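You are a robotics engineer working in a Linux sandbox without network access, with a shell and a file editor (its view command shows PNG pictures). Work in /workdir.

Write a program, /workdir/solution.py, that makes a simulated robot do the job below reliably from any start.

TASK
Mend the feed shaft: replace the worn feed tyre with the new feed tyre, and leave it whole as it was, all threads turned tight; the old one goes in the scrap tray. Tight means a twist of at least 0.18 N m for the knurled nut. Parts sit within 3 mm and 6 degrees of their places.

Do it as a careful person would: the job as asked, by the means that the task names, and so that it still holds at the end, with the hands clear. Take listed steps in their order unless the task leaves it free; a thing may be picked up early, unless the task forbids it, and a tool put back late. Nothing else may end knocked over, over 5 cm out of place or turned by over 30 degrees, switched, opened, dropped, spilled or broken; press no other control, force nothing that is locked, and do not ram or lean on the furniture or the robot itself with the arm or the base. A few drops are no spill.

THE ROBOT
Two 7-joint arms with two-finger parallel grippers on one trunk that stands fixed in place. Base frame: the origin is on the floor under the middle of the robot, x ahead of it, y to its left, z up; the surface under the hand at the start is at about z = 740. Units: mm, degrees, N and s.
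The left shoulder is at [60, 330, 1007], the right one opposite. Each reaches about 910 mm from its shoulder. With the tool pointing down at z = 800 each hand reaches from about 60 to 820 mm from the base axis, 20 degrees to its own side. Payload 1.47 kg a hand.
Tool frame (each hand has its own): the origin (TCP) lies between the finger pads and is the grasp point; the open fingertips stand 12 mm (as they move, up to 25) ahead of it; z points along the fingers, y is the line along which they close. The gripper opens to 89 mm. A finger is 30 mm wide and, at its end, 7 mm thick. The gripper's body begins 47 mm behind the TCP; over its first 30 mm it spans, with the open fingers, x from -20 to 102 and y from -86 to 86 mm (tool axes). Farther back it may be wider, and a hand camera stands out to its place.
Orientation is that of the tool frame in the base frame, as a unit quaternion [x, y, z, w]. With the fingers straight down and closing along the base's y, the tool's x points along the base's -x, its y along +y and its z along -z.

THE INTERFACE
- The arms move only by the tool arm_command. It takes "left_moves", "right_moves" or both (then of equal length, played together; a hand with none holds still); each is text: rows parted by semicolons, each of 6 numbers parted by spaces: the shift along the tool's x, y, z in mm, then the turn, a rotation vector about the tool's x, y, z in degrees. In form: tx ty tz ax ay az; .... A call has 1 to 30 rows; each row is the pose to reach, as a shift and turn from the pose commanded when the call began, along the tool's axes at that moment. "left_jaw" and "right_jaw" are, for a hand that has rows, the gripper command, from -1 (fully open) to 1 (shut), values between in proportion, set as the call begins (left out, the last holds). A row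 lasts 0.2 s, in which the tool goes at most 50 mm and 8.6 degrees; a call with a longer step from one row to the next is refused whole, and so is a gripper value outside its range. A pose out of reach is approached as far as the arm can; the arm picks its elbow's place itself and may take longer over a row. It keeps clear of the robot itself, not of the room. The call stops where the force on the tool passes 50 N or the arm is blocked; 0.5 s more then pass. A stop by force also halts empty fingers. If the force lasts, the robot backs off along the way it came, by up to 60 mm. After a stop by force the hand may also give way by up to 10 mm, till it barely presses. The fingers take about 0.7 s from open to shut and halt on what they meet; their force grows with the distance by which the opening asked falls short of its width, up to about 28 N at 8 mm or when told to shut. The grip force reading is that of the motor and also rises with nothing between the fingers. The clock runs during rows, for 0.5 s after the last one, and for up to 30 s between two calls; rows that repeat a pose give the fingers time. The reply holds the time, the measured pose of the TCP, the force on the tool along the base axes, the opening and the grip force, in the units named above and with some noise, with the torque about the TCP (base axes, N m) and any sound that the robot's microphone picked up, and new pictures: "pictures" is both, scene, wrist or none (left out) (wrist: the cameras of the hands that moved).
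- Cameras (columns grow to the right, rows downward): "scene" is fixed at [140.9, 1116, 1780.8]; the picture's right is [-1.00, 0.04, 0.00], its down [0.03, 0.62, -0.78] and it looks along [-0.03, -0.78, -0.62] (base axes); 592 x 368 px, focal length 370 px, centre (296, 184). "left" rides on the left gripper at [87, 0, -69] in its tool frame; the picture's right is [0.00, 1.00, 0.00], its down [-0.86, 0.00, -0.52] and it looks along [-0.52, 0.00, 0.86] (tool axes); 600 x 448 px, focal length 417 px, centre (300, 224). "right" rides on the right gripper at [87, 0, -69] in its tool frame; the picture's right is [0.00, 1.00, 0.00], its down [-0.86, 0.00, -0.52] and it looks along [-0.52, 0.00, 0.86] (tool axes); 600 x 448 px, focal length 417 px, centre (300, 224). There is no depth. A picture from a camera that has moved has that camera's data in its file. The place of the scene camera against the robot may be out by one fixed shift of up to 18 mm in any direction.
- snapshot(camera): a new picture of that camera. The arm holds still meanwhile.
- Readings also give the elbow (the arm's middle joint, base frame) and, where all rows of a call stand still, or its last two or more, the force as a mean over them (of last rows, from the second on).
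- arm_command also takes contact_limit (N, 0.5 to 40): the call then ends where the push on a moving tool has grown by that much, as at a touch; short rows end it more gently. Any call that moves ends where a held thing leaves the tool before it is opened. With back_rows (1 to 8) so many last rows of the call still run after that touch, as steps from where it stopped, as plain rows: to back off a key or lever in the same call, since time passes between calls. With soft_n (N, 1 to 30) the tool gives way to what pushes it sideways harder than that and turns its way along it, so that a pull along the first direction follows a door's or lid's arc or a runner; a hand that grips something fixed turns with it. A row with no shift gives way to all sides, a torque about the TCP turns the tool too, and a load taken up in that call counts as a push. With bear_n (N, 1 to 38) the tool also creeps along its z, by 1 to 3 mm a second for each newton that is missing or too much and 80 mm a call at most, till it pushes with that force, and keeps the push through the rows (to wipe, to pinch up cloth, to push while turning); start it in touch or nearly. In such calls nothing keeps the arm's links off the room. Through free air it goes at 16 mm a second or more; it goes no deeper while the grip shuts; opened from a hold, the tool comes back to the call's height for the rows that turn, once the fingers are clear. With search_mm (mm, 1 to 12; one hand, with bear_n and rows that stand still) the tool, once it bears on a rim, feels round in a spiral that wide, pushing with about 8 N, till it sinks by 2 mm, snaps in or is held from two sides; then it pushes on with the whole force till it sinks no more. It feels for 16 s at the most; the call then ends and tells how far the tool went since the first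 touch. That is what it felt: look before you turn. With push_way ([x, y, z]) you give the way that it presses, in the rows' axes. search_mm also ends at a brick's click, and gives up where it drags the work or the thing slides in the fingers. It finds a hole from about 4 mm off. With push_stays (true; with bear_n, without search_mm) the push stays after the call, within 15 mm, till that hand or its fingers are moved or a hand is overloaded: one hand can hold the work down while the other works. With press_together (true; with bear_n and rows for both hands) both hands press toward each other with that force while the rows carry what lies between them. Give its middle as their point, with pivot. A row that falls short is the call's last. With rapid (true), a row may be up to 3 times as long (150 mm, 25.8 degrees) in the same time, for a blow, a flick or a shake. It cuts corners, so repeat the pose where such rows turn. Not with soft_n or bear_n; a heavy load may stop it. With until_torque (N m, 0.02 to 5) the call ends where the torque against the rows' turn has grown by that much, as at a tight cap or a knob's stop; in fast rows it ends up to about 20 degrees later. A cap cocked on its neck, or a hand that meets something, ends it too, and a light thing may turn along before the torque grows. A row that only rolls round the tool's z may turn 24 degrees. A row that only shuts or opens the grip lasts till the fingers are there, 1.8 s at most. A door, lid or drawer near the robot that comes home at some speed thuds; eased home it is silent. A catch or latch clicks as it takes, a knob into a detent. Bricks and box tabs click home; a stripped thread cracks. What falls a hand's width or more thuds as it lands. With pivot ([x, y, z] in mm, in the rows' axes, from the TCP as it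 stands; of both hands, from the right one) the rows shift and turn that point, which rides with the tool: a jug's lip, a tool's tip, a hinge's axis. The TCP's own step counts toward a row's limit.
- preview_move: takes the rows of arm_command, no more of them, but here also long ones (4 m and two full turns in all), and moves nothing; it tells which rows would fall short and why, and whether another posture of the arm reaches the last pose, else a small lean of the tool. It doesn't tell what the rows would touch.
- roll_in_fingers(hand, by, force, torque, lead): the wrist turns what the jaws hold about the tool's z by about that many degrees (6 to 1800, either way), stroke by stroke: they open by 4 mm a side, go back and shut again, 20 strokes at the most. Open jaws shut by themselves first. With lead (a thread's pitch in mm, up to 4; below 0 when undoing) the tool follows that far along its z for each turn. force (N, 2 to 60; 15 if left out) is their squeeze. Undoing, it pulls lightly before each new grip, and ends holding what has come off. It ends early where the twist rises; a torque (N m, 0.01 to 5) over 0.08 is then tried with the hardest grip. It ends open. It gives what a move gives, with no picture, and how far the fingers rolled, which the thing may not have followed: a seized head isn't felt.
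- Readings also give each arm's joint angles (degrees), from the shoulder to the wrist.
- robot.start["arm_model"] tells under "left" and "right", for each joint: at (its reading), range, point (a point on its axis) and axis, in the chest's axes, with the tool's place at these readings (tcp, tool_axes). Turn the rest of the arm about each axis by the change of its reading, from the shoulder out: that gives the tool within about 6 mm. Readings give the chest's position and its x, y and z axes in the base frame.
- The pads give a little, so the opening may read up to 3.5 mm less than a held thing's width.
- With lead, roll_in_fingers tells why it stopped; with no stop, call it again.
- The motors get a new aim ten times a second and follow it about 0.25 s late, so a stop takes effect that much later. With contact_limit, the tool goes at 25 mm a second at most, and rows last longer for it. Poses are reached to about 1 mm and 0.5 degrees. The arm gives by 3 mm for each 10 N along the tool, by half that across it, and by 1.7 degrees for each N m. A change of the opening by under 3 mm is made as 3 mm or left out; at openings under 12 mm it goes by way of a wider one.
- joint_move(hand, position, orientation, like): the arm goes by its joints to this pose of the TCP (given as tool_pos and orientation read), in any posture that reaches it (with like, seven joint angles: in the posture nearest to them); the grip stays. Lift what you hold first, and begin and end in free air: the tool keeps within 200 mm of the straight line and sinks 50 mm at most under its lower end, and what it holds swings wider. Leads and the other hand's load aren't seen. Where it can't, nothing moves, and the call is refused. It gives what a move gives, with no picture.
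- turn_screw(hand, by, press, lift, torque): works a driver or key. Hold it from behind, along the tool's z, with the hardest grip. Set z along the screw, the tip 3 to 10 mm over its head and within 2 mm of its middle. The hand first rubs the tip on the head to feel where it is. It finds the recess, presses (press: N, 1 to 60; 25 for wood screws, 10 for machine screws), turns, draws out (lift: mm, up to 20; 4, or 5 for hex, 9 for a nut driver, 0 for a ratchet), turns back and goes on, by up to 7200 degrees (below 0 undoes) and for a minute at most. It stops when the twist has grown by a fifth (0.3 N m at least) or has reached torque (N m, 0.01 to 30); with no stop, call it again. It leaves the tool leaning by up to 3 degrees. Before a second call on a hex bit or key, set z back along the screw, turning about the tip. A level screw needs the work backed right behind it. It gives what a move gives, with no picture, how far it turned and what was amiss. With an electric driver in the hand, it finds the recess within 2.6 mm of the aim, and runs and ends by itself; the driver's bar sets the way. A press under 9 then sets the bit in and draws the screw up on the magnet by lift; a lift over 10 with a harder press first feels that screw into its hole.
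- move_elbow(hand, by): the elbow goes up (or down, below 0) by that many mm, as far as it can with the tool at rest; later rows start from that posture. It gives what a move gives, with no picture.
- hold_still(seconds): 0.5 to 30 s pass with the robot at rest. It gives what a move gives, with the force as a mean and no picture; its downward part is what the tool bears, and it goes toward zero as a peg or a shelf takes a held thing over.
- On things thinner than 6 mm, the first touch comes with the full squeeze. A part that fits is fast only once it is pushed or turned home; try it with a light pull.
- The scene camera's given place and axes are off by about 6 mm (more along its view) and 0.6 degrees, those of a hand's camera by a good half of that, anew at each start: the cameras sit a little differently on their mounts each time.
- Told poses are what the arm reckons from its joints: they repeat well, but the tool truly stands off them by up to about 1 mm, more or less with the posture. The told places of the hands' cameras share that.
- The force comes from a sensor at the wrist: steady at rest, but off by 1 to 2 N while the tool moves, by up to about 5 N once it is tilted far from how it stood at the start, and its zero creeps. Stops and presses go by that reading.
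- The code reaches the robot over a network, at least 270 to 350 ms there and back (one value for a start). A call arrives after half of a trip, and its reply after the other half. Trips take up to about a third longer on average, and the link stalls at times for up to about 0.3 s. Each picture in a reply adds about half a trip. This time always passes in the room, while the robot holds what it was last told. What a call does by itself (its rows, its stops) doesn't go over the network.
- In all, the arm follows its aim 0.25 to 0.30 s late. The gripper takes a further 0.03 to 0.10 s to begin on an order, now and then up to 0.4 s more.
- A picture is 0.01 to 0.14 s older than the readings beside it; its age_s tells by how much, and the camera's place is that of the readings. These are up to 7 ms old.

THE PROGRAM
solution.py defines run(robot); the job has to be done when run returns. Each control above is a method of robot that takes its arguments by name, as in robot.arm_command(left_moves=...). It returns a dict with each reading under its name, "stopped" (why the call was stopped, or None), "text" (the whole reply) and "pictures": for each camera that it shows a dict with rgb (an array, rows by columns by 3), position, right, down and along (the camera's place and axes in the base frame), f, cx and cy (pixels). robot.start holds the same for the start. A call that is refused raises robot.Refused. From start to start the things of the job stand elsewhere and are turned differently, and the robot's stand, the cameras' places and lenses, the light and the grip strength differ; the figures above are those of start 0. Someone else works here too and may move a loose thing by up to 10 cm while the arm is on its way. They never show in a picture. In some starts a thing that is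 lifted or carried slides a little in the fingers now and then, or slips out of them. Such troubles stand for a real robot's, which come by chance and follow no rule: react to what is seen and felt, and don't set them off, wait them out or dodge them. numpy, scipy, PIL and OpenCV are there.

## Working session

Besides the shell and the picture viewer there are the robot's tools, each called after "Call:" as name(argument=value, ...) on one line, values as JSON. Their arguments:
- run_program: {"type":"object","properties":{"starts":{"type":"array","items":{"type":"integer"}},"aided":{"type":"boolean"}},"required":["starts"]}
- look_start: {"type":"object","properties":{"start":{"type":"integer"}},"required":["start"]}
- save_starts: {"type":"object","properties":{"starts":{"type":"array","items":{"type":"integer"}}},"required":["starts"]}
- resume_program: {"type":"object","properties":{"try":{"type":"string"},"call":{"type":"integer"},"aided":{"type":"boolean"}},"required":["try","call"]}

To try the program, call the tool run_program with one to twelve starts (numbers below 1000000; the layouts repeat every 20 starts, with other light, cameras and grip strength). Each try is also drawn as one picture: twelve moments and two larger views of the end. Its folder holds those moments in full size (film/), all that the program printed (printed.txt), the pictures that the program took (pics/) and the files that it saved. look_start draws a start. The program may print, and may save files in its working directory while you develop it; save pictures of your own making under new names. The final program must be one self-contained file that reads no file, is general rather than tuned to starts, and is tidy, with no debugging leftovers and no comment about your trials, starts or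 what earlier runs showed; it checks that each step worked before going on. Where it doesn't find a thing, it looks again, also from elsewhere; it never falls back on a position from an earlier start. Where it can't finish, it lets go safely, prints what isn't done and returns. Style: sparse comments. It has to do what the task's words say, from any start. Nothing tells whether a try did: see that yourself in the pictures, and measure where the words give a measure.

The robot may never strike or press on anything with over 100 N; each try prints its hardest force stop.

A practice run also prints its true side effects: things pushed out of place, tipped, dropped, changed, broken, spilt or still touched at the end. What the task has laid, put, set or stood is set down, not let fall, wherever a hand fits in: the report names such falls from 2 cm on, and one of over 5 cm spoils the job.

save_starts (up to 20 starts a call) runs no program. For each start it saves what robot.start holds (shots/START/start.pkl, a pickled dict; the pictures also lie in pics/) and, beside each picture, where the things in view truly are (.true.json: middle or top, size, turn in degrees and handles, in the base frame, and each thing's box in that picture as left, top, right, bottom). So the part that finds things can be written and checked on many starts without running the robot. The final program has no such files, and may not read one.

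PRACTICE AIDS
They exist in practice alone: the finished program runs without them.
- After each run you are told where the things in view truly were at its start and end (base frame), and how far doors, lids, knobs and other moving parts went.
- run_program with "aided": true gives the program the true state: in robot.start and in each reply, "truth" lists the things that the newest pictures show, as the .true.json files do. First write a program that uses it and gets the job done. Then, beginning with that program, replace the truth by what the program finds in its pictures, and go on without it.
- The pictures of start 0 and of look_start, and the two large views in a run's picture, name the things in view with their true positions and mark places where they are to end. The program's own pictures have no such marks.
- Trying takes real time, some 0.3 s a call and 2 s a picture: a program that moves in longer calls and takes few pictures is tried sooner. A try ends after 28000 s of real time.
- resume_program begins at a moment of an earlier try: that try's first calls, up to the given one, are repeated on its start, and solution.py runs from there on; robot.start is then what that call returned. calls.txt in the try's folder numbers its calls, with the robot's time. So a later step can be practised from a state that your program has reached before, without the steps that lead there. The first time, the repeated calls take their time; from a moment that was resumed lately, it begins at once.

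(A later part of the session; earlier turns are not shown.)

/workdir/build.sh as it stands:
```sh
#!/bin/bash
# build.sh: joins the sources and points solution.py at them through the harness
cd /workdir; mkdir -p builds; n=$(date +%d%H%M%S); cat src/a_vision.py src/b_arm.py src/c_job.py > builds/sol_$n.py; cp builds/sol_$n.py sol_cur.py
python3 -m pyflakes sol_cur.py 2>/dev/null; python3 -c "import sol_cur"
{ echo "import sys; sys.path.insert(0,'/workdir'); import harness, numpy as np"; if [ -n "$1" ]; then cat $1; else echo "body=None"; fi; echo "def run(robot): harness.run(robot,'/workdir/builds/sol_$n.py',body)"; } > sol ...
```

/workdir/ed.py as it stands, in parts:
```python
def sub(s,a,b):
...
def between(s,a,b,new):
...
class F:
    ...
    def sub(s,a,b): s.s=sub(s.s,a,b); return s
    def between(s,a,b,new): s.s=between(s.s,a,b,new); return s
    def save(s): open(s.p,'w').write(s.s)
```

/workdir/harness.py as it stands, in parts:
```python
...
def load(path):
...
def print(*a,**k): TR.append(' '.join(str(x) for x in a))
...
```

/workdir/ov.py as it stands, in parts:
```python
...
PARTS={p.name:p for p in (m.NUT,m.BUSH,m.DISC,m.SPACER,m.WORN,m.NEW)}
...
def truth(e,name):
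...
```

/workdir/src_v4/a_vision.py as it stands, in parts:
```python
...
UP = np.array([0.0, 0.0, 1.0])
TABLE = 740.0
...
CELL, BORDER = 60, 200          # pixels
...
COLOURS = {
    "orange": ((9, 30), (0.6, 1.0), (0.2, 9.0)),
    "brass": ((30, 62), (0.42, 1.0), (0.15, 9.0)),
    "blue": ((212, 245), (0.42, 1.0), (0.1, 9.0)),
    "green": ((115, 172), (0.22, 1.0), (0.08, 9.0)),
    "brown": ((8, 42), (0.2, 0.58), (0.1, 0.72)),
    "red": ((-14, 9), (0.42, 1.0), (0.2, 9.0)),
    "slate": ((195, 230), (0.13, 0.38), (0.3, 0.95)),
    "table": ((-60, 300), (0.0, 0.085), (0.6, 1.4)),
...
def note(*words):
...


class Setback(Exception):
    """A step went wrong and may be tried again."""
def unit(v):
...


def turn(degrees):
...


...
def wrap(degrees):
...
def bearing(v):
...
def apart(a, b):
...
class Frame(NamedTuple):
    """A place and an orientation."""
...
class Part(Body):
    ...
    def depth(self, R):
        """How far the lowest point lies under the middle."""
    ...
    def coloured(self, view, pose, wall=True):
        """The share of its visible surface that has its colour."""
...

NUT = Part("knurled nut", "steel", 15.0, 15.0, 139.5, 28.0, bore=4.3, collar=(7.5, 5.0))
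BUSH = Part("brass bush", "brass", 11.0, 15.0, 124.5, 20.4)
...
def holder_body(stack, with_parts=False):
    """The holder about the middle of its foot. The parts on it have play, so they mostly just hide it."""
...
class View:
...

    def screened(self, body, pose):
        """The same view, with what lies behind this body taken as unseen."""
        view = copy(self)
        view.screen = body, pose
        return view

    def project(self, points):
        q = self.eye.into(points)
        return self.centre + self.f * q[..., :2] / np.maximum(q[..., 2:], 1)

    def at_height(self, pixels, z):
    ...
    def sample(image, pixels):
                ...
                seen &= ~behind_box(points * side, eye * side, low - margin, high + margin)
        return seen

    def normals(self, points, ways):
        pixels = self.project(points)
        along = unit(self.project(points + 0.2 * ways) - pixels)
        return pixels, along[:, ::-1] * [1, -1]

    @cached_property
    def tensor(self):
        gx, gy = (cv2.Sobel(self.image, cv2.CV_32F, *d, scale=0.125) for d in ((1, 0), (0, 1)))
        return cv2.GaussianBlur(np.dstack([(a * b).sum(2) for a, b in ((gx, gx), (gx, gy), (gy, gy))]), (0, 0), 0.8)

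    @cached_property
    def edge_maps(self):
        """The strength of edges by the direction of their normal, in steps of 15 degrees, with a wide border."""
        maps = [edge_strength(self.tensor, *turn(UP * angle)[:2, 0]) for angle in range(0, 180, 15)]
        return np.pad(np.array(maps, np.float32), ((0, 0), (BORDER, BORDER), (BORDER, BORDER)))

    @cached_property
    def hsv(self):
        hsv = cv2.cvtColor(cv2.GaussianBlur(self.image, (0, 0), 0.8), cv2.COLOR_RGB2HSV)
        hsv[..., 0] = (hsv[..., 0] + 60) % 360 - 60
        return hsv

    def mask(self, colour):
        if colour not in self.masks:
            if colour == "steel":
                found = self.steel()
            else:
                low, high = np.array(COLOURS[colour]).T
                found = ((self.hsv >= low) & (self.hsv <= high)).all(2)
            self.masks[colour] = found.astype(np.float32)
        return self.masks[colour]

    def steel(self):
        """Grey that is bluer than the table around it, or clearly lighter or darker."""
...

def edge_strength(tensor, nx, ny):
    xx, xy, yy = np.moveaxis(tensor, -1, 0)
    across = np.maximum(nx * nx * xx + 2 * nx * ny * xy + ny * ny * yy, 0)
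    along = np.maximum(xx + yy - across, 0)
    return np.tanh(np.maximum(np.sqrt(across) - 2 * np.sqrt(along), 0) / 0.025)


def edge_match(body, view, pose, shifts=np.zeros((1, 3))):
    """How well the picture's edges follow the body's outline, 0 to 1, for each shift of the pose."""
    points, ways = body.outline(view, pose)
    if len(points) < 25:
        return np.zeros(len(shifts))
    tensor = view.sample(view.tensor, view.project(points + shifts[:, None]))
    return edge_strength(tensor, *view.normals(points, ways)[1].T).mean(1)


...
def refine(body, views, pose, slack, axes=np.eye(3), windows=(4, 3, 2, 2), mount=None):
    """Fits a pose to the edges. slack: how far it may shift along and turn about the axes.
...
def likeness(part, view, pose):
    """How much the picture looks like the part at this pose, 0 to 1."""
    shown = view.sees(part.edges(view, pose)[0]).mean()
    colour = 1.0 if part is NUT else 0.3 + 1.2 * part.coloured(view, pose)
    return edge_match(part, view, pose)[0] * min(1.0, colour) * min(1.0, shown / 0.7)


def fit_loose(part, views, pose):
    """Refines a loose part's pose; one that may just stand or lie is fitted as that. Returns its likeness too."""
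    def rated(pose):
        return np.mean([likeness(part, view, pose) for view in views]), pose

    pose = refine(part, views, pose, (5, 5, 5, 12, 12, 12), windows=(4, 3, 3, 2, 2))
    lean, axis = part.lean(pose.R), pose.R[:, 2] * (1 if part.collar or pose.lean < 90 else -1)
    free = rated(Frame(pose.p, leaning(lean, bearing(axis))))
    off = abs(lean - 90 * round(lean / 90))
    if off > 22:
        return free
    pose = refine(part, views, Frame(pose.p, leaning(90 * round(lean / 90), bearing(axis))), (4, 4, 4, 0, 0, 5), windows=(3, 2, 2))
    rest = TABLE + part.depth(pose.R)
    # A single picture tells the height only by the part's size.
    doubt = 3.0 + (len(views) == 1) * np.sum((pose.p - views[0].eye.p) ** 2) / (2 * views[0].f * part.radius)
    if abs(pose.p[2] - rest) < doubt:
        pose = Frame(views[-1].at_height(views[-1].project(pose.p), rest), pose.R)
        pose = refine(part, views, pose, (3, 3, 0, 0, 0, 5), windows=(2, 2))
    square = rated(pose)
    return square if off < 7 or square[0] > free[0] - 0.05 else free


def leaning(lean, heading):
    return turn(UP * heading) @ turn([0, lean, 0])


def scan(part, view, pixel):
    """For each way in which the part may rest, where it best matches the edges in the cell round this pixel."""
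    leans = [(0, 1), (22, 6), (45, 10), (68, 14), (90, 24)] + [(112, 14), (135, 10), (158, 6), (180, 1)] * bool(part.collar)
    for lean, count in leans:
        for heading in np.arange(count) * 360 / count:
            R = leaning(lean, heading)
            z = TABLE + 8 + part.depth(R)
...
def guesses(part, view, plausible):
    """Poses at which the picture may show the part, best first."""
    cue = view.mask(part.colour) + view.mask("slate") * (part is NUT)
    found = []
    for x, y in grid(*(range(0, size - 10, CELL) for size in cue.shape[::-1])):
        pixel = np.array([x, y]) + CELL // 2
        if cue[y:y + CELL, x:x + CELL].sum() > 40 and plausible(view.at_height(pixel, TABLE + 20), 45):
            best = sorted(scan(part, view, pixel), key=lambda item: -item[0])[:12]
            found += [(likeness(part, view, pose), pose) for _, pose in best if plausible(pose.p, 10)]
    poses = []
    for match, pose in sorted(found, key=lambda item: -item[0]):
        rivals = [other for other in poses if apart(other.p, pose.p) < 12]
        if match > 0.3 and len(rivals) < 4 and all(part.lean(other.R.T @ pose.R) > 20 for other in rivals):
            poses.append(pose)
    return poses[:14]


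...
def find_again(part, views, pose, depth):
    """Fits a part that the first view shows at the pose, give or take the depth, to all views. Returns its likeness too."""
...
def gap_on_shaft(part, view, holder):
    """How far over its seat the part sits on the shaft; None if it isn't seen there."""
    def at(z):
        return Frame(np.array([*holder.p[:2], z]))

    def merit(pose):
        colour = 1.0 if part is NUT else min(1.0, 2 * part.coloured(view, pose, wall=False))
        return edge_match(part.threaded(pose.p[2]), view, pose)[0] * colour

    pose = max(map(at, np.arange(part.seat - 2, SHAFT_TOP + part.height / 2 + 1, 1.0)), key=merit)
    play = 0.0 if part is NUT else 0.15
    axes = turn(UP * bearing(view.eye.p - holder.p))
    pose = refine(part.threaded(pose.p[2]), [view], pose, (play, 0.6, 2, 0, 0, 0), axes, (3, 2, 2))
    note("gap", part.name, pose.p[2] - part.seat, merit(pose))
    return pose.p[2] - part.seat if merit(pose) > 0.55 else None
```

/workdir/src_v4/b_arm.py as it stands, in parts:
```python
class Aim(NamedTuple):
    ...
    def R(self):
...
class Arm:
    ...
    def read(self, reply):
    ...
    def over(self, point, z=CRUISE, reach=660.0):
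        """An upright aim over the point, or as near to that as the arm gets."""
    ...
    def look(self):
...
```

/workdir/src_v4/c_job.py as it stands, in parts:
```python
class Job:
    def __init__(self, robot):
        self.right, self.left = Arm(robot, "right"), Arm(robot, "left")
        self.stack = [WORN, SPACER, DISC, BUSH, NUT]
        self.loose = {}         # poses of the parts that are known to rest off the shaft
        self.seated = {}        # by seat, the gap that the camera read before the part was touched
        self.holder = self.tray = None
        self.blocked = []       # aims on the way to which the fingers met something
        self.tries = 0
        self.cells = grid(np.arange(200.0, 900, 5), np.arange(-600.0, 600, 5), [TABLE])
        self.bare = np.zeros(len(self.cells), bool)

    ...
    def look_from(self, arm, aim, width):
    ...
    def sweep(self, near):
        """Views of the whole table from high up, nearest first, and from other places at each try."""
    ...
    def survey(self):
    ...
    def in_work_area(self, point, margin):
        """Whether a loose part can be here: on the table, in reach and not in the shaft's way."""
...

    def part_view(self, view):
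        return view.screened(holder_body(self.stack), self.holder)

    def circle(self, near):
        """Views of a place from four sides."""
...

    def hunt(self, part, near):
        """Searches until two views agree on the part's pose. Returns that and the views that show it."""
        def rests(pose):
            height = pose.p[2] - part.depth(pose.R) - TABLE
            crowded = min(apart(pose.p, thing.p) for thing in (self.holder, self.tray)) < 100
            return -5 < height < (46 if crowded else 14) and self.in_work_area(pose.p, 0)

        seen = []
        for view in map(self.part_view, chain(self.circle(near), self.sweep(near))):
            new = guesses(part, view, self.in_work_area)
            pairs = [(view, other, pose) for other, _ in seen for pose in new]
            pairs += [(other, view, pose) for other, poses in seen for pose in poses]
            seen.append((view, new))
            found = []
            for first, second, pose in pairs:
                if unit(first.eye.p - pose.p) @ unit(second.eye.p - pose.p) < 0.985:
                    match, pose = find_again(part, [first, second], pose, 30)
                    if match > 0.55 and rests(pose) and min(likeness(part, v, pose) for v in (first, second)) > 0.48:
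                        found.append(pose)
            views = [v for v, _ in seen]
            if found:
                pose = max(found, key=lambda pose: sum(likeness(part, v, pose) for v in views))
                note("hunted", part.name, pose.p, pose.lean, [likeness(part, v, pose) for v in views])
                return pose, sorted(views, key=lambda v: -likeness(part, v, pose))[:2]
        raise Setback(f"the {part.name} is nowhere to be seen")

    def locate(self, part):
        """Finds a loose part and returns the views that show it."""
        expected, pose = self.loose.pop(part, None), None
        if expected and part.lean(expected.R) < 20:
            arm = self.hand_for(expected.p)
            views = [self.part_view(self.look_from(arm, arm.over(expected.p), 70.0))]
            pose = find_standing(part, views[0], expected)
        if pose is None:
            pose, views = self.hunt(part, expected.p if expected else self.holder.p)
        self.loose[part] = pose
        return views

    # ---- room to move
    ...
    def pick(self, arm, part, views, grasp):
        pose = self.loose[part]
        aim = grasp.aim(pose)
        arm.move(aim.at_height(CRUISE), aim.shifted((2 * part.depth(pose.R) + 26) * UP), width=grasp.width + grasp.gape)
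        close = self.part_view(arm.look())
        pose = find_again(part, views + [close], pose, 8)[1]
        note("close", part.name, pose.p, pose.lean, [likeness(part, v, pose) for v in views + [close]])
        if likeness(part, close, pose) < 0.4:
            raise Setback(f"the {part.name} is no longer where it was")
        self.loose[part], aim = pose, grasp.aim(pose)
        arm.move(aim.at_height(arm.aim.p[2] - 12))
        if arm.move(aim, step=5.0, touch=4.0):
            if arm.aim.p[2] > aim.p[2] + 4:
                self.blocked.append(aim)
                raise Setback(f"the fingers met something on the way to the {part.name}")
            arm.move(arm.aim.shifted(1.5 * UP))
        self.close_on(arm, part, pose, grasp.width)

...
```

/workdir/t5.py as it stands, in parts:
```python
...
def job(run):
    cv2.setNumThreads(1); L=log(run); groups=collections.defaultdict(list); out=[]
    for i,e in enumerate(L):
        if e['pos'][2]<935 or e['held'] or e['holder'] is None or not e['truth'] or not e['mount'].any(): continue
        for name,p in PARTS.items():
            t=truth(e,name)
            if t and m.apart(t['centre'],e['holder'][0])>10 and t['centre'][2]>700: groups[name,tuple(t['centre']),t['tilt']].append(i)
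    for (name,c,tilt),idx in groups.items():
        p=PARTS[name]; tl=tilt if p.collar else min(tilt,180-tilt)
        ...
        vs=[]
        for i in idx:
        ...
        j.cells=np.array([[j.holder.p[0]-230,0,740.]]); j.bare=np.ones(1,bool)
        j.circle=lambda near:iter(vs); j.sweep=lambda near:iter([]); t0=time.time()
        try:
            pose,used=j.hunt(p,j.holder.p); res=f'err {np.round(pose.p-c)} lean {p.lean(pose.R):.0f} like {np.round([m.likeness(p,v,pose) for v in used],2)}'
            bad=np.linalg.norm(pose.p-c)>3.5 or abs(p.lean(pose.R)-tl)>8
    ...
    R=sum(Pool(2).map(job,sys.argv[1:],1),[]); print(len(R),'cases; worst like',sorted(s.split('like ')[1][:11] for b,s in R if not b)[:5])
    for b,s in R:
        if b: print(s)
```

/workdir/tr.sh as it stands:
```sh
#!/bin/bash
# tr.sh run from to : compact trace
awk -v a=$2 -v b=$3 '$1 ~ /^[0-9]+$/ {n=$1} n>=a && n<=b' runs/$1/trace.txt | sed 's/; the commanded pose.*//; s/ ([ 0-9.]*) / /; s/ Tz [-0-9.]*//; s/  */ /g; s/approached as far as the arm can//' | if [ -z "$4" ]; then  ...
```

```bash
cd /workdir && cat > e1.py <<'EOF'
from ed import *
a=F('a')
a.sub('''    "slate": ((195, 230)''','''    "grey": ((-60, 300), (0.0, 0.3), (0.0, 9.0)),
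    "slate": ((195, 230)''')
a.sub('"knurled nut", "steel"','"knurled nut", "grey"')
a.between('    def screened(self, body, pose):','    def project(self',
'''    def seeking(self, part, body, pose):
        """The same view, with the outline of the part's colour as an edge and the body in the way."""
        view = copy(self)
        view.screen = body, pose
        if part is not NUT:
            view.tensors = self.tensors + [gradient_tensor(cv2.GaussianBlur(0.15 * self.mask(part.colour), (0, 0), 0.8))]
        return view

''')
a.between('    @cached_property\n    def tensor(self):','    @cached_property\n    def hsv',
'''    @cached_property
    def tensors(self):
        return [gradient_tensor(self.image)]

    @cached_property
    def edge_maps(self):
        """The strength of edges by the direction of their normal, in steps of 15 degrees, with a wide border."""
        maps = [edge_strength(self.tensors, *turn(UP * angle)[:2, 0]) for angle in range(0, 180, 15)]
        return np.pad(np.array(maps, np.float32), ((0, 0), (BORDER, BORDER), (BORDER, BORDER)))

''')
a.between('            if colour == "steel":','        return self.masks[colour]',
'''            low, high = np.array(COLOURS[colour]).T
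            self.masks[colour] = ((self.hsv >= low) & (self.hsv <= high)).all(2).astype(np.float32)
''')
a.between('def edge_strength(tensor, nx, ny):','def edge_match(',
'''def gradient_tensor(image):
    gx, gy = (np.atleast_3d(cv2.Sobel(image, cv2.CV_32F, *d, scale=0.125)) for d in ((1, 0), (0, 1)))
    return cv2.GaussianBlur(np.dstack([(a * b).sum(2) for a, b in ((gx, gx), (gx, gy), (gy, gy))]), (0, 0), 0.8)


def edge_strength(tensors, nx, ny):
    xx, xy, yy = np.moveaxis(np.array(tensors), -1, 0)
    across = np.maximum(nx * nx * xx + 2 * nx * ny * xy + ny * ny * yy, 0)
    along = np.maximum(xx + yy - across, 0)
    return np.tanh(np.maximum(np.sqrt(across) - 2 * np.sqrt(along), 0).max(0) / 0.025)


''')
a.sub('''    tensor = view.sample(view.tensor, view.project(points + shifts[:, None]))
    return edge_strength(tensor, *view''','''    pixels = view.project(points + shifts[:, None])
    return edge_strength([view.sample(tensor, pixels) for tensor in view.tensors], *view''')
a.sub('''    colour = 1.0 if part is NUT else 0.3 + 1.2 * part.coloured(view, pose)
''','''    colour = 0.3 + 1.2 * part.coloured(view, pose)
''')
a.sub('''        colour = 1.0 if part is NUT else min(1.0, 2 * part.coloured(view, pose, wall=False))
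''','''        colour = min(1.0, 2 * part.coloured(view, pose, wall=False))
''')
a.sub('merit(pose) > 0.55 else None','merit(pose) > 0.47 else None')
a.sub('''    cue = view.mask(part.colour) + view.mask("slate") * (part is NUT)''','''    cue = view.steel() + view.mask("slate") if part is NUT else view.mask(part.colour)''')
a.between('def fit_loose(part, views, pose):','def leaning(',
'''def fit_loose(part, views, pose):
    """Refines a loose part's pose; one that may just stand or lie is fitted as that. Returns its likeness too."""
    def rated(pose):
        return np.mean([likeness(part, view, pose) for view in views]), pose

    def squared(middle, lean):
        pose = refine(part, views, Frame(middle, leaning(lean, bearing(axis))), (4, 4, 4, 0, 0, 5), windows=(3, 2, 2))
        rest = TABLE + part.depth(pose.R)
        # A single picture tells the height only by the part's size.
        doubt = 3.0 + (len(views) == 1) * np.sum((pose.p - views[0].eye.p) ** 2) / (2 * views[0].f * part.radius)
        if abs(pose.p[2] - rest) < doubt:
            pose = Frame(views[-1].at_height(views[-1].project(pose.p), rest), pose.R)
            pose = refine(part, views, pose, (3, 3, 0, 0, 0, 5), windows=(2, 2))
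        return rated(pose)

    pose = refine(part, views, pose, (5, 5, 5, 12, 12, 12), windows=(4, 3, 3, 2, 2))
    lean, axis = part.lean(pose.R), pose.R[:, 2] * (1 if part.collar or pose.lean < 90 else -1)
    free = rated(Frame(pose.p, leaning(lean, bearing(axis))))
    square = 90 * round(lean / 90)
    if abs(lean - square) > 22:
        return free
    if part.collar and square != 90:
        # A collar on top has faint edges, so it counts even where it matches a little worse.
        knurl = pose.p + axis * part.collar[1] / 2
        upright, inverted = (squared(knurl + side * UP * part.collar[1] / 2, 90 + 90 * side) for side in (-1, 1))
        best = inverted if inverted[0] > upright[0] - 0.13 else upright
    else:
        best = squared(pose.p, square)
    return best if abs(lean - square) < 7 or best[0] > free[0] - 0.05 else free


''')
a.save()
c=F('c')
c.sub('''        self.tries = 0
''','''        self.refuted = []       # places at which a close look didn't show the part
        self.tries = 0
''')
c.sub('''    def part_view(self, view):
        return view.screened(holder_body(self.stack), self.holder)''','''    def part_view(self, part, view):
        return view.seeking(part, holder_body(self.stack), self.holder)''')
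c.between('    def hunt(self, part, near):','    def locate(self',
'''    def hunt(self, part, near):
        """Searches until two views agree on the part's pose. Returns that and the views that show it best."""
        def plausible(point, margin):
            taken = any(apart(point, pose.p) < other.radius - margin for other, pose in self.loose.items())
            return self.in_work_area(point, margin) and not taken

        def rests(pose):
            height = pose.p[2] - part.depth(pose.R) - TABLE
            crowded = min(apart(pose.p, thing.p) for thing in (self.holder, self.tray)) < 100
            return -5 < height < (46 if crowded else 14) and plausible(pose.p, 0)

        def merit(pose):
            matches = sorted(likeness(part, view, pose) for view in views)[::-1]
            doubt = 0.15 * (abs(wrap(4 * pose.lean)) > 4) + 0.2 * any(apart(pose.p, p) < 15 for p in self.refuted)
            return np.mean(matches[:2]) + 0.2 * np.maximum(np.array(matches[2:]) - 0.5, 0).sum() - doubt

        views, guessed, found = [], [], []
        for view in chain(self.circle(near), self.sweep(near)):
            view = self.part_view(part, view)
            new = guesses(part, view, plausible)
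            pairs = [(view, other, pose) for other in views for pose in new] + [(other, view, pose) for other, pose in guessed]
            views.append(view)
            guessed += [(view, pose) for pose in new]
            for first, second, pose in pairs:
                if unit(first.eye.p - pose.p) @ unit(second.eye.p - pose.p) < 0.985:
                    match, pose = find_again(part, [first, second], pose, 30)
                    if match > 0.55 and rests(pose) and min(likeness(part, v, pose) for v in (first, second)) > 0.48:
                        found.append(pose)
            found = sorted(found, key=merit)[-5:]
            if found and merit(found[-1]) > (0.72 if len(views) < 4 else 0.6):
                break
        if not found:
            raise Setback(f"the {part.name} is nowhere to be seen")
        pose = found[-1]
        note("hunted", part.name, pose.p, pose.lean, merit(pose), [likeness(part, v, pose) for v in views])
        return pose, sorted(views, key=lambda v: -likeness(part, v, pose))[:2]

''')
c.sub('self.part_view(self.look_from(arm, arm.over(expected.p), 70.0))','self.part_view(part, self.look_from(arm, arm.over(expected.p), 70.0))')
c.sub('self.part_view(arm.look())','self.part_view(part, arm.look())')
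c.sub('''        if likeness(part, close, pose) < 0.4:
''','''        if likeness(part, close, pose) < 0.4:
            self.refuted.append(pose.p)
''')
c.save()
EOF
cat ed.py; python3 e1.py && ./build.sh && python3 - <<'EOF'
import re
s=open('/workdir/t5.py').read()
s=s.replace("j.circle=lambda","j.refuted=[]; j.loose={q:m.Frame(np.array(truth(e,n)['centre'],float)) for n,q in PARTS.items() if q is not p and truth(e,n) and n not in e['stack']}; notes=[]; m.note=lambda *a:notes.append(a)\n        j.circle=lambda")
s=s.replace("for v in used],2)}'","for v in used],2)} merit {notes[-1][4]:.2f} n {len(notes[-1][5])}'")
s=s.replace("    for b,s in R:\n","    print(sorted(s.split('merit ')[1][:8] for b,s in R if not b))\n    for b,s in R:\n")
open('/workdir/t5.py','w').write(s)
EOF
time python3 t5.py 015_start{1,4,7,10,11,12,13,14}
```

```text
def sub(s,a,b):
    assert s.count(a)==1,(a,s.count(a)); return s.replace(a,b)
def between(s,a,b,new):
    i=s.index(a); j=s.index(b,i); return s[:i]+new+s[j:]
class F:
    def __init__(s,n): s.p='/workdir/src/'+{'a':'a_vision.py','b':'b_arm.py','c':'c_job.py'}[n]; s.s=open(s.p).read()
    def sub(s,a,b): s.s=sub(s.s,a,b); return s
    def between(s,a,b,new): s.s=between(s.s,a,b,new); return s
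    def save(s): open(s.p,'w').write(s.s)
32 cases; worst like ['[0.58 0.57]', '[0.72 0.67]', '[0.73 0.71]', '[0.75 0.7 ]', '[0.75 0.73]']
['0.58 n 4', '0.66 n 2', '0.72 n 2', '0.72 n 2', '0.72 n 3', '0.72 n 4', '0.73 n 2', '0.75 n 2', '0.75 n 3', '0.76 n 3', '0.77 n 2', '0.77 n 3', '0.79 n 2', '0.79 n 3', '0.81 n 2', '0.84 n 2', '0.85 n 2', '0.86 n 2', '0.87 n 2', '0.89 n 2', '0.90 n 2', '0.92 n 2', '0.94 n 2', '0.94 n 2', '0.95 n 2', '0.95 n 2', '0.95 n 2', '0.96 n 2', '1.00 n 2']
start11 long spacer [191.  18.   9.] tilt 80 views [55, 56, 70, 71] MISS 2s
start14 knurled nut [32. -3. 32.] tilt 40 views [16, 17] err [148. -22. -23.] lean 46 like [0.67 0.62] merit 0.49 n 2 14s
start14 knurled nut [33. -2. 32.] tilt 41 views [29, 36, 39, 55] err [142. 187. -19.] lean 43 like [0.71 0.68] merit 0.56 n 4 26s
real	1m42.919s
user	3m0.826s
sys	0m2.525s
```

```bash
cd /workdir && cat t2.py; cat s4.py; ls shots/0; ls runs | tail -30
```

```text
# offline: gap_on_shaft true/false separation
import sys
from ov import *
out=[]
m.note=lambda *a: out.append(a)
res={}
for run in sys.argv[1:]:
    for e in log(run):
        if not any(k in e['tag'] for k in('visit_holder','wind_back')) or e['holder'] is None or not e['mount'].any(): continue
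        v=view(e); H=m.Frame(*e['holder'])
        on={}
        for n,p in PARTS.items():
            t=truth(e,n)
            if t and m.apart(t['centre'],H.p)<4: on[n]=t['centre'][2]-p.seat
        top=max(on,key=lambda n:on[n]+PARTS[n].seat) if on else None
        for n,p in PARTS.items():
            if n in on and n!=top: continue
            if n not in on and top and PARTS[top].seat>p.seat+1: continue
            g=m.gap_on_shaft(p,v,H); a=out[-1]
            res.setdefault((n,n in on),[]).append((a[3],a[2]-on.get(n,0),run,e['tag']))
for k,v in sorted(res.items()):
    sc=np.array([x[0] for x in v]); er=np.array([x[1] for x in v])
    print(k,len(v),'min %.2f max %.2f'%(sc.min(),sc.max()),('err %.1f..%.1f'%(er.min(),er.max())) if k[1] else '',v[sc.argmin() if k[1] else sc.argmax()][2:])
import sys,functools
from ov import *
R=pickle.load(open('v/t4.pkl','rb')); L=functools.lru_cache(2)(log)
def show(sel,n,where):
    rs=[r for r in R if sel(r)]; rs=[rs[int(k)] for k in np.linspace(0,len(rs)-1,min(n,len(rs)))]; ims=[]
    for r in rs:
        e=L(r['run'])[r['i']]; v=view(e); p=PARTS[r['name']]
        c=r['t'][0] if where=='t' else r['pose'][0]
        items=[(p,m.Frame(*r['pose']),(0,0,255))] if r['pose'] and where!='t' else []
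        ims.append(draw(e,v,items,crop_at(v,c,40),2,f"{r['run'][9:]}:{r['i']} {r.get('cat','')} {r['score'] or 0:.2f}"))
    return ims
if __name__=='__main__':
    ims=show(lambda r:r['name']=='knurled nut' and r['t'] and r['res'] in('miss','wrong','lean'),16,'t')
    ims+=show(lambda r:r['name']=='knurled nut' and r['pose'] and (r['t'] is None or r['res']=='wrong'),16,'p')
    ims+=show(lambda r:r['name']=='worn feed tyre' and r['pose'] and (r['t'] is None or r['res']=='wrong'),4,'p')
    ims+=show(lambda r:r['name'] in('brass bush','guide disc') and r['t'] and r['res']=='wrong',4,'p')
    ims+=show(lambda r:r['name'] in('brass bush','worn feed tyre') and r['t'] and r['res'] in('miss','wrong'),8,'t')
    sheet(ims,8)
pics
start.pkl
009_start2
009_start5
009_start6
010_start6
011_start1
011_start15
011_start16
011_start19
011_start2
011_start3
011_start4
011_start5
011_start6
011_start7
011_start8
011_start9
012_start16
013_start1
013_start16
013_start3
013_start9
014_start1
015_start1
015_start10
015_start11
015_start12
015_start13
015_start14
015_start4
015_start7
```

```bash
cd /workdir && (python3 t2.py 013_start{1,3,9,16} 015_start{7,10,13} 011_start{2,5,8} > v/t2.txt &) ; cat > t7.py <<'EOF'
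# survey on the saved starts
from ov import *
import glob,json,time
class R: pass
for k in range(20):
    r=R(); r.start=pickle.load(open(f'shots/{k}/start.pkl','rb')); j=m.Job(r); t0=time.time()
    T={}
    for f in glob.glob(f'shots/{k}/pics/*.true.json'):
        d=json.load(open(f)); d=d if isinstance(d,list) else d.get('things',d)
        for t in d:
            if 'centre' in t: T[t['name']]=np.array(t['centre'],float)
    j.sweep=lambda near:iter([]); j.use=lambda a:a; j.locate=lambda p:None
    try:
        j.survey(); p=j.loose.get(m.NEW)
        print(k,p and (p.p-T['new feed tyre'],round(p.lean)),T['new feed tyre']-j.holder.p,'%.1fs'%(time.time()-t0))
    except m.Setback as w: print(k,w)
EOF
python3 t7.py; sleep 45; cat v/t2.txt
```

```text
0 (array([ 1.  , -5.72, -0.  ]), 0) [-33.93 326.48  12.  ] 1.0s
1 (array([4.44, 2.09, 0.  ]), 0) [ 16.25 227.16  12.  ] 1.0s
2 (array([2.62, 7.09, 0.  ]), 0) [  2.64 197.93  12.  ] 1.2s
3 (array([1.35, 6.95, 0.  ]), 0) [-11.64 215.5   12.  ] 0.9s
4 (array([ 1.58, -2.01,  0.  ]), 0) [-18.89 206.45  12.  ] 1.4s
5 (array([ 6.05, -0.32,  0.  ]), 0) [ -8.13 136.03  12.  ] 0.9s
6 (array([-1.68, -1.42, -0.  ]), 0) [ 28.3  105.21  12.  ] 1.3s
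7 (array([-1.73,  0.59,  0.  ]), 0) [  1.09 187.45  12.  ] 0.9s
8 (array([ 0.44, -1.76, -0.  ]), 0) [ 31.18 168.1   12.  ] 1.2s
9 (array([-4.23,  1.13, -0.  ]), 0) [ 39.48 247.28  12.  ] 1.4s
10 (array([ 4.35, -0.3 ,  0.  ]), 0) [ 41.04 244.47  12.  ] 1.2s
11 (array([ 2.79, -0.03,  0.  ]), 0) [  8.31 188.63  12.  ] 1.0s
12 (array([-2.44,  3.05,  0.  ]), 0) [-13.08 139.38  12.  ] 1.2s
13 (array([10.08, -6.27,  0.  ]), 0) [-11.36 130.67  12.  ] 1.3s
14 (array([-2.21, -6.33,  0.  ]), 0) [-40.52 156.52  12.  ] 1.1s
15 (array([-2.07, -0.53,  0.  ]), 0) [  6.8  116.97  12.  ] 1.1s
16 (array([-0.77,  2.2 ,  0.  ]), 0) [ 32.57 103.48  12.  ] 1.0s
17 (array([-4.56, -0.54,  0.  ]), 0) [ 30.33 231.35  12.  ] 1.2s
18 (array([ 3.41, -0.1 ,  0.  ]), 0) [  3.2  247.44  12.  ] 0.9s
19 (array([-3.31,  0.31,  6.89]), 18) [ 48.26 300.88  17.  ] 0.7s
('brass bush', False) 116 min 0.00 max 0.00  ('013_start1', '77 visit_holder>look_from')
('brass bush', True) 31 min 0.65 max 0.85 err -1.5..2.4 ('015_start10', '102 visit_holder>look_from')
('guide disc', False) 86 min 0.00 max 0.16  ('015_start13', '129 visit_holder>look_from')
('guide disc', True) 30 min 0.83 max 0.95 err -0.3..3.2 ('015_start10', '119 visit_holder>look_from')
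('knurled nut', False) 147 min 0.00 max 0.22  ('013_start9', '78 visit_holder>look_from')
('knurled nut', True) 55 min 0.54 max 0.90 err -0.5..1.3 ('013_start1', '355 visit_holder>look_from')
('long spacer', False) 58 min 0.00 max 0.83  ('015_start7', '381 visit_holder>look_from')
('long spacer', True) 28 min 0.77 max 0.89 err -0.8..2.1 ('015_start10', '179 visit_holder>look_from')
('new feed tyre', False) 48 min 0.00 max 0.64  ('015_start7', '381 visit_holder>look_from')
('new feed tyre', True) 10 min 0.76 max 0.85 err -3.1..1.4 ('015_start7', '304 visit_holder>look_from')
('worn feed tyre', False) 42 min 0.00 max 0.04  ('015_start13', '176 visit_holder>look_from')
('worn feed tyre', True) 16 min 0.67 max 0.82 err -1.2..1.5 ('015_start7', '170 visit_holder>look_from')
```

```bash
cd /workdir && grep -h -A8 "new feed" shots/19/pics/*.true.json | tr -d ' \n' | cut -c1-900; echo; ls shots/19/pics; ./tr.sh 015_start7 360 385; python3 - <<'EOF'
import cv2,glob,numpy as np
ims=[cv2.imread(f) for f in sorted(glob.glob('/workdir/shots/19/pics/*.png'))]
S=np.zeros((448,1800,3),np.uint8)
for k,i in enumerate(ims[:3]): S[:i.shape[0],600*k:600*k+i.shape[1]]=i
cv2.imwrite('/workdir/v/a.png',S)
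EOF
```

```text
{"time_s":0.0,"things":[{"name":"drivegear","centre":[555.0,-160.0,774.0],"size":[44.0,44.0,12.0],"yaw":-90.0,"tilt":0,"foot_top_z":[768.0,780.0],"box":[114,219,158,256]},{"name":"newfeedtyre","centre":[603.0,145.0,757.0],"size":[39.0,39.0,24.0],"yaw":-163.0,"tilt":18,"foot_top_z":[739.0,776.0],"box":[382,245,419,284]},{"name":"longspacer","centre":[555.0,-160.0,831.0],"size":[17.0,16.0,26.0],"yaw":-90.0,"tilt":0,"foot_top_z":[818.0,844.0],"box":[110,255,131,271]},{"name":"guidedisc","centre":[555.0,-160.0,850.0],"size":[34.0,33.0,13.0],"yaw":-90.0,"tilt":0,"foot_top_z":[844.0,857.0],"box":[87,263,131,301]},{"name":"brassbush","centre":[555.0,-160.0,864.0],"size":[21.0,20.0,15.0],"yaw":-90.0,"tilt":0,"foot_top_z":[857.0,872.0],"box":[92,278,119,298]},{"name":"knurlednut","centre":[555.0,-160.0,879.0],"size":[29.0,27.0,15.0],"yaw":-90.0,"tilt":0,"foot_top_z":[872.0,887.0],"box":[76,288,11

000_left.json
000_left.png
000_left.true.json
000_right.json
000_right.png
000_right.true.json
000_scene.json
000_scene.png
000_scene.true.json
 360 look#104 right pick>close_on>look
 * in hand guide disc [-5.47 0.08 19.8 ] [-1.11 0.26 2.34] 1.57 0.83
 362 718.1 r put_aside>carry>move [514.0, 22.5, 801.4] w33.9 
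 363 721.5 r put_aside>set_down>move [513.7, 22.6, 766.6] w33.9 TOUCH row 12 
 * set down guide disc [504.92 30.31 749.71] -0.71
 364 722.7 r set_down>release>jaw [513.7, 22.6, 766.6] w47.9 
 365 724.8 r put_aside>set_down>move [514.2, 21.9, 942.0] w47.9 
 366 727.8 r locate>look_from>move [505.1, 30.4, 941.6] w70.0 
 367 look#105 right locate>look_from>look [guide disc [506.0, 30.0, 746.0] tilt 0 yaw 120.0]
 * located guide disc [506.14 29.98 746.5 ] 0.0 1.0
 369 730.7 r fetch>pick>move [505.3, 30.8, 804.8] w47.2 
 370 look#106 right fetch>pick>look
 * close guide disc [505.9 30.27 746.5 ] 0.0 0.98 1.0
 371 732.6 r fetch>pick>move [505.3, 30.2, 793.3] w47.2 
 372 734.7 r fetch>pick>move [506.1, 30.4, 766.2] w47.2 
 373 736.0 r pick>close_on>jaw [506.0, 30.3, 766.2] w33.9 
 374 look#107 right pick>close_on>look [guide disc [506.0, 30.0, 747.0] tilt 0 yaw 120.0]
 * in hand guide disc [-0.01 -0.25 19.78] [-0.07 -0. 0.09] 0.11 0.91
 375 742.4 r thread_on>carry>move [504.2, -90.9, 925.3] w33.9 
 376 743.6 r thread_on>carry>jaw [504.4, -90.7, 925.3] w39.9 
 377 745.1 r thread_on>carry>jaw [504.4, -90.7, 925.3] w0.0 
!!!!!! DROP guide disc from [ -1. 19. 165.] lean 0.0 -> []
!!!!!! setback: the guide disc slipped out of the fingers
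 378 750.7 r recover>jaw [504.4, -90.8, 925.3] w8.0 
 379 751.8 r recover>move [504.5, -90.8, 942.3] w8.0 
 380 753.4 r visit_holder>look_from>move [505.1, -109.9, 942.1] w59.8 
 381 look#108 right visit_holder>look_from>look
 * holder [ 504.81 -110.06 740.77] 179.57 [0.71 0.92]
 * gap guide disc -2.06 0.0
 382 756.6 r visit_holder>look_from>move [505.1, -109.7, 942.0] w59.8 
 383 look#109 right visit_holder>look_from>look
 * holder [ 504.92 -109.77 740.77] 179.59 [0.79 0.92]
 * gap guide disc -1.95 0.0
 384 759.9 r locate>look_from>move [505.3, -109.8, 992.2] w70.0 
 385 look#110 right locate>look_from>look
```

View /workdir/v/a.png

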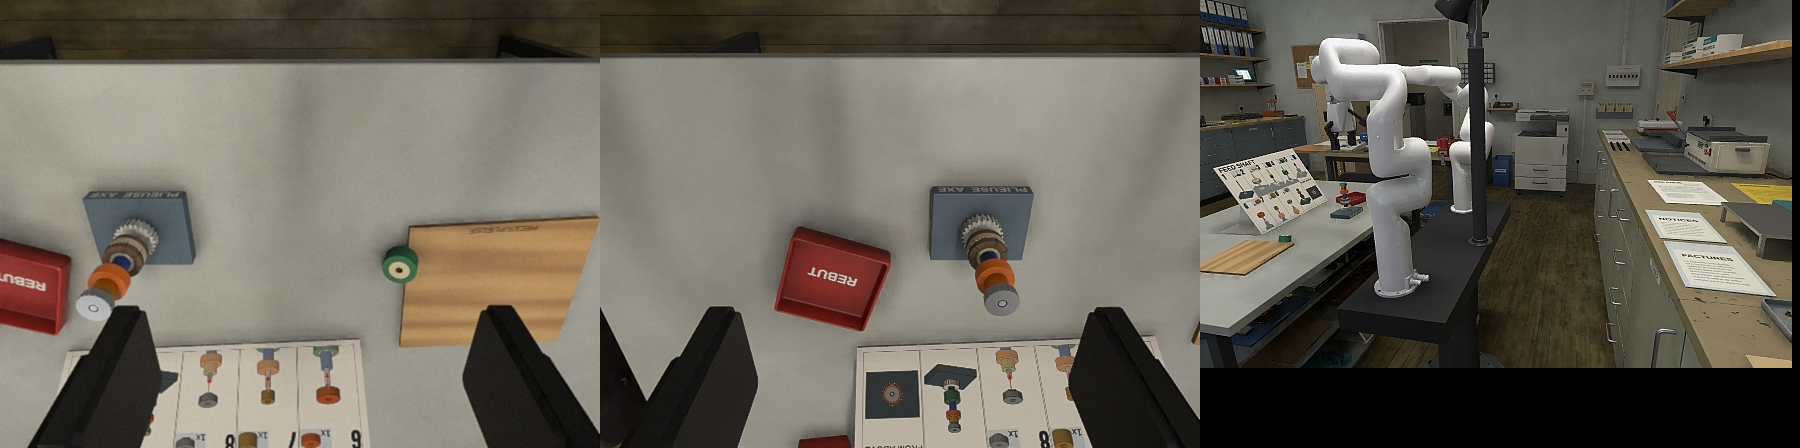

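Call:
run_program(starts=[19,0,17,18], aided=true)

```text
start 19: the program ran to its end; ended at 664 s after 383 calls; force stops 0; side effects: none; picture: runs/016_start19/film.png
truly, at the start (base frame, mm): drive gear middle [555.0, -160.0, 774.0], turned -90.0 degrees; new feed tyre middle [603.0, 145.0, 757.0], turned -163.0 degrees; long spacer middle [555.0, -160.0, 831.0], turned -90.0 degrees; guide disc middle [555.0, -160.0, 850.0], turned -90.0 degrees; brass bush middle [555.0, -160.0, 864.0], turned -90.0 degrees; knurled nut middle [555.0, -160.0, 879.0], turned -90.0 degrees; worn feed tyre middle [555.0, -160.0, 806.0], turned -90.0 degrees; scrap tray inside top [638.0, -337.0, 743.0], turned -109.0 degrees; shaft holder middle [555.0, -160.0, 813.0], turned -90.0 degrees; scrap tray middle [638.0, -337.0, 754.0], turned -109.0 degrees
truly, at the end (base frame, mm): drive gear middle [554.0, -160.0, 774.0], turned -90.0 degrees; new feed tyre middle [554.0, -160.0, 806.0], turned -115.0 degrees; long spacer middle [555.0, -160.0, 831.0], turned -64.0 degrees; guide disc middle [555.0, -160.0, 850.0], turned -91.0 degrees; brass bush middle [555.0, -160.0, 864.0], turned -91.0 degrees; knurled nut middle [555.0, -160.0, 879.0], turned 65.0 degrees; worn feed tyre middle [638.0, -334.0, 756.0], turned -109.0 degrees; scrap tray inside top [638.0, -337.0, 743.0], turned -109.0 degrees
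[133 t261] setback: the fingers missed the new feed tyre
[168 t294] setback: the fingers missed the new feed tyre
[196 t329] setback: the right arm fell short of its aim: out of reach
[383 t664] the feed shaft is mended
real 1139 s, sim 664 s, 383 calls

start 0: the program ran to its end; ended at 557 s after 293 calls; force stops 0; side effects: none; picture: runs/016_start0/film.png
truly, at the start (base frame, mm): drive gear middle [605.0, 40.0, 774.0], turned -90.0 degrees; new feed tyre middle [567.0, 367.0, 752.0], turned 36.0 degrees; long spacer middle [605.0, 40.0, 831.0], turned -90.0 degrees; guide disc middle [605.0, 40.0, 850.0], turned -90.0 degrees; brass bush middle [605.0, 40.0, 864.0], turned -90.0 degrees; knurled nut middle [605.0, 40.0, 879.0], turned -90.0 degrees; worn feed tyre middle [605.0, 40.0, 806.0], turned -90.0 degrees; scrap tray inside top [677.0, -124.0, 743.0], turned -96.0 degrees; shaft holder middle [605.0, 40.0, 813.0], turned -90.0 degrees; scrap tray middle [677.0, -124.0, 754.0], turned -96.0 degrees
truly, at the end (base frame, mm): drive gear middle [605.0, 40.0, 774.0], turned -90.0 degrees; new feed tyre middle [606.0, 40.0, 806.0], turned -3.0 degrees; guide disc middle [605.0, 40.0, 850.0], turned -90.0 degrees; knurled nut middle [605.0, 40.0, 879.0], turned 94.0 degrees; worn feed tyre middle [677.0, -122.0, 756.0], turned -105.0 degrees
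[293 t557] the feed shaft is mended
real 917 s, sim 557 s, 293 calls

start 17: the program ran to its end; ended at 626 s after 354 calls; force stops 0; side effects: none; picture: runs/016_start17/film.png
truly, at the start (base frame, mm): drive gear middle [555.0, -110.0, 774.0], turned -90.0 degrees; new feed tyre middle [578.0, 116.0, 752.0], turned -148.0 degrees; long spacer middle [555.0, -110.0, 831.0], turned -90.0 degrees; guide disc middle [555.0, -110.0, 850.0], turned -90.0 degrees; brass bush middle [555.0, -110.0, 864.0], turned -90.0 degrees; knurled nut middle [555.0, -110.0, 879.0], turned -90.0 degrees; worn feed tyre middle [555.0, -110.0, 806.0], turned -90.0 degrees; scrap tray inside top [640.0, -264.0, 743.0], turned -94.0 degrees; shaft holder middle [555.0, -110.0, 813.0], turned -90.0 degrees; scrap tray middle [640.0, -264.0, 754.0], turned -94.0 degrees
truly, at the end (base frame, mm): drive gear middle [555.0, -110.0, 774.0], turned -90.0 degrees; new feed tyre middle [555.0, -110.0, 806.0], turned -165.0 degrees; long spacer middle [555.0, -110.0, 831.0], turned -90.0 degrees; guide disc middle [555.0, -110.0, 850.0], turned -90.0 degrees; brass bush middle [555.0, -109.0, 864.0], turned -90.0 degrees; knurled nut middle [555.0, -110.0, 879.0], turned 100.0 degrees; worn feed tyre middle [635.0, -269.0, 756.0], turned -108.0 degrees; scrap tray inside top [640.0, -264.0, 743.0], turned -94.0 degrees
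truly, parts that move: brown carton back bottom flap turns from 90 (shut) to 0 (open) degrees: 0 at the start, 0 to 0 on the way, 0 at the end
[12 t21] setback: the right camera's views of the holder don't agree
[23 t39] setback: the right camera's views of the holder don't agree
[34 t56] setback: the right camera's views of the holder don't agree
[45 t74] setback: the right camera's views of the holder don't agree
[56 t92] setback: the right camera's views of the holder don't agree
[67 t109] setback: the right camera's views of the holder don't agree
[78 t127] setback: the right camera's views of the holder don't agree
[354 t626] the feed shaft is mended
real 959 s, sim 626 s, 354 calls

start 18: the program ran to its end; ended at 515 s after 287 calls; force stops 0; side effects: none; picture: runs/016_start18/film.png
truly, at the start (base frame, mm): drive gear middle [555.0, -110.0, 774.0], turned -90.0 degrees; new feed tyre middle [566.0, 139.0, 752.0], turned -150.0 degrees; long spacer middle [555.0, -110.0, 831.0], turned -90.0 degrees; guide disc middle [555.0, -110.0, 850.0], turned -90.0 degrees; brass bush middle [555.0, -110.0, 864.0], turned -90.0 degrees; knurled nut middle [555.0, -110.0, 879.0], turned -90.0 degrees; worn feed tyre middle [555.0, -110.0, 806.0], turned -90.0 degrees; scrap tray inside top [648.0, -282.0, 743.0], turned -73.0 degrees; shaft holder middle [555.0, -110.0, 813.0], turned -90.0 degrees; scrap tray middle [648.0, -282.0, 754.0], turned -73.0 degrees
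truly, at the end (base frame, mm): drive gear middle [554.0, -110.0, 774.0], turned -90.0 degrees; new feed tyre middle [555.0, -110.0, 806.0], turned -168.0 degrees; long spacer middle [554.0, -109.0, 831.0], turned -90.0 degrees; guide disc middle [554.0, -109.0, 850.0], turned -90.0 degrees; brass bush middle [555.0, -110.0, 864.0], turned -84.0 degrees; knurled nut middle [555.0, -110.0, 879.0], turned 82.0 degrees; worn feed tyre middle [657.0, -281.0, 756.0], turned -109.0 degrees
[287 t515] the feed shaft is mended
real 913 s, sim 515 s, 287 calls
```

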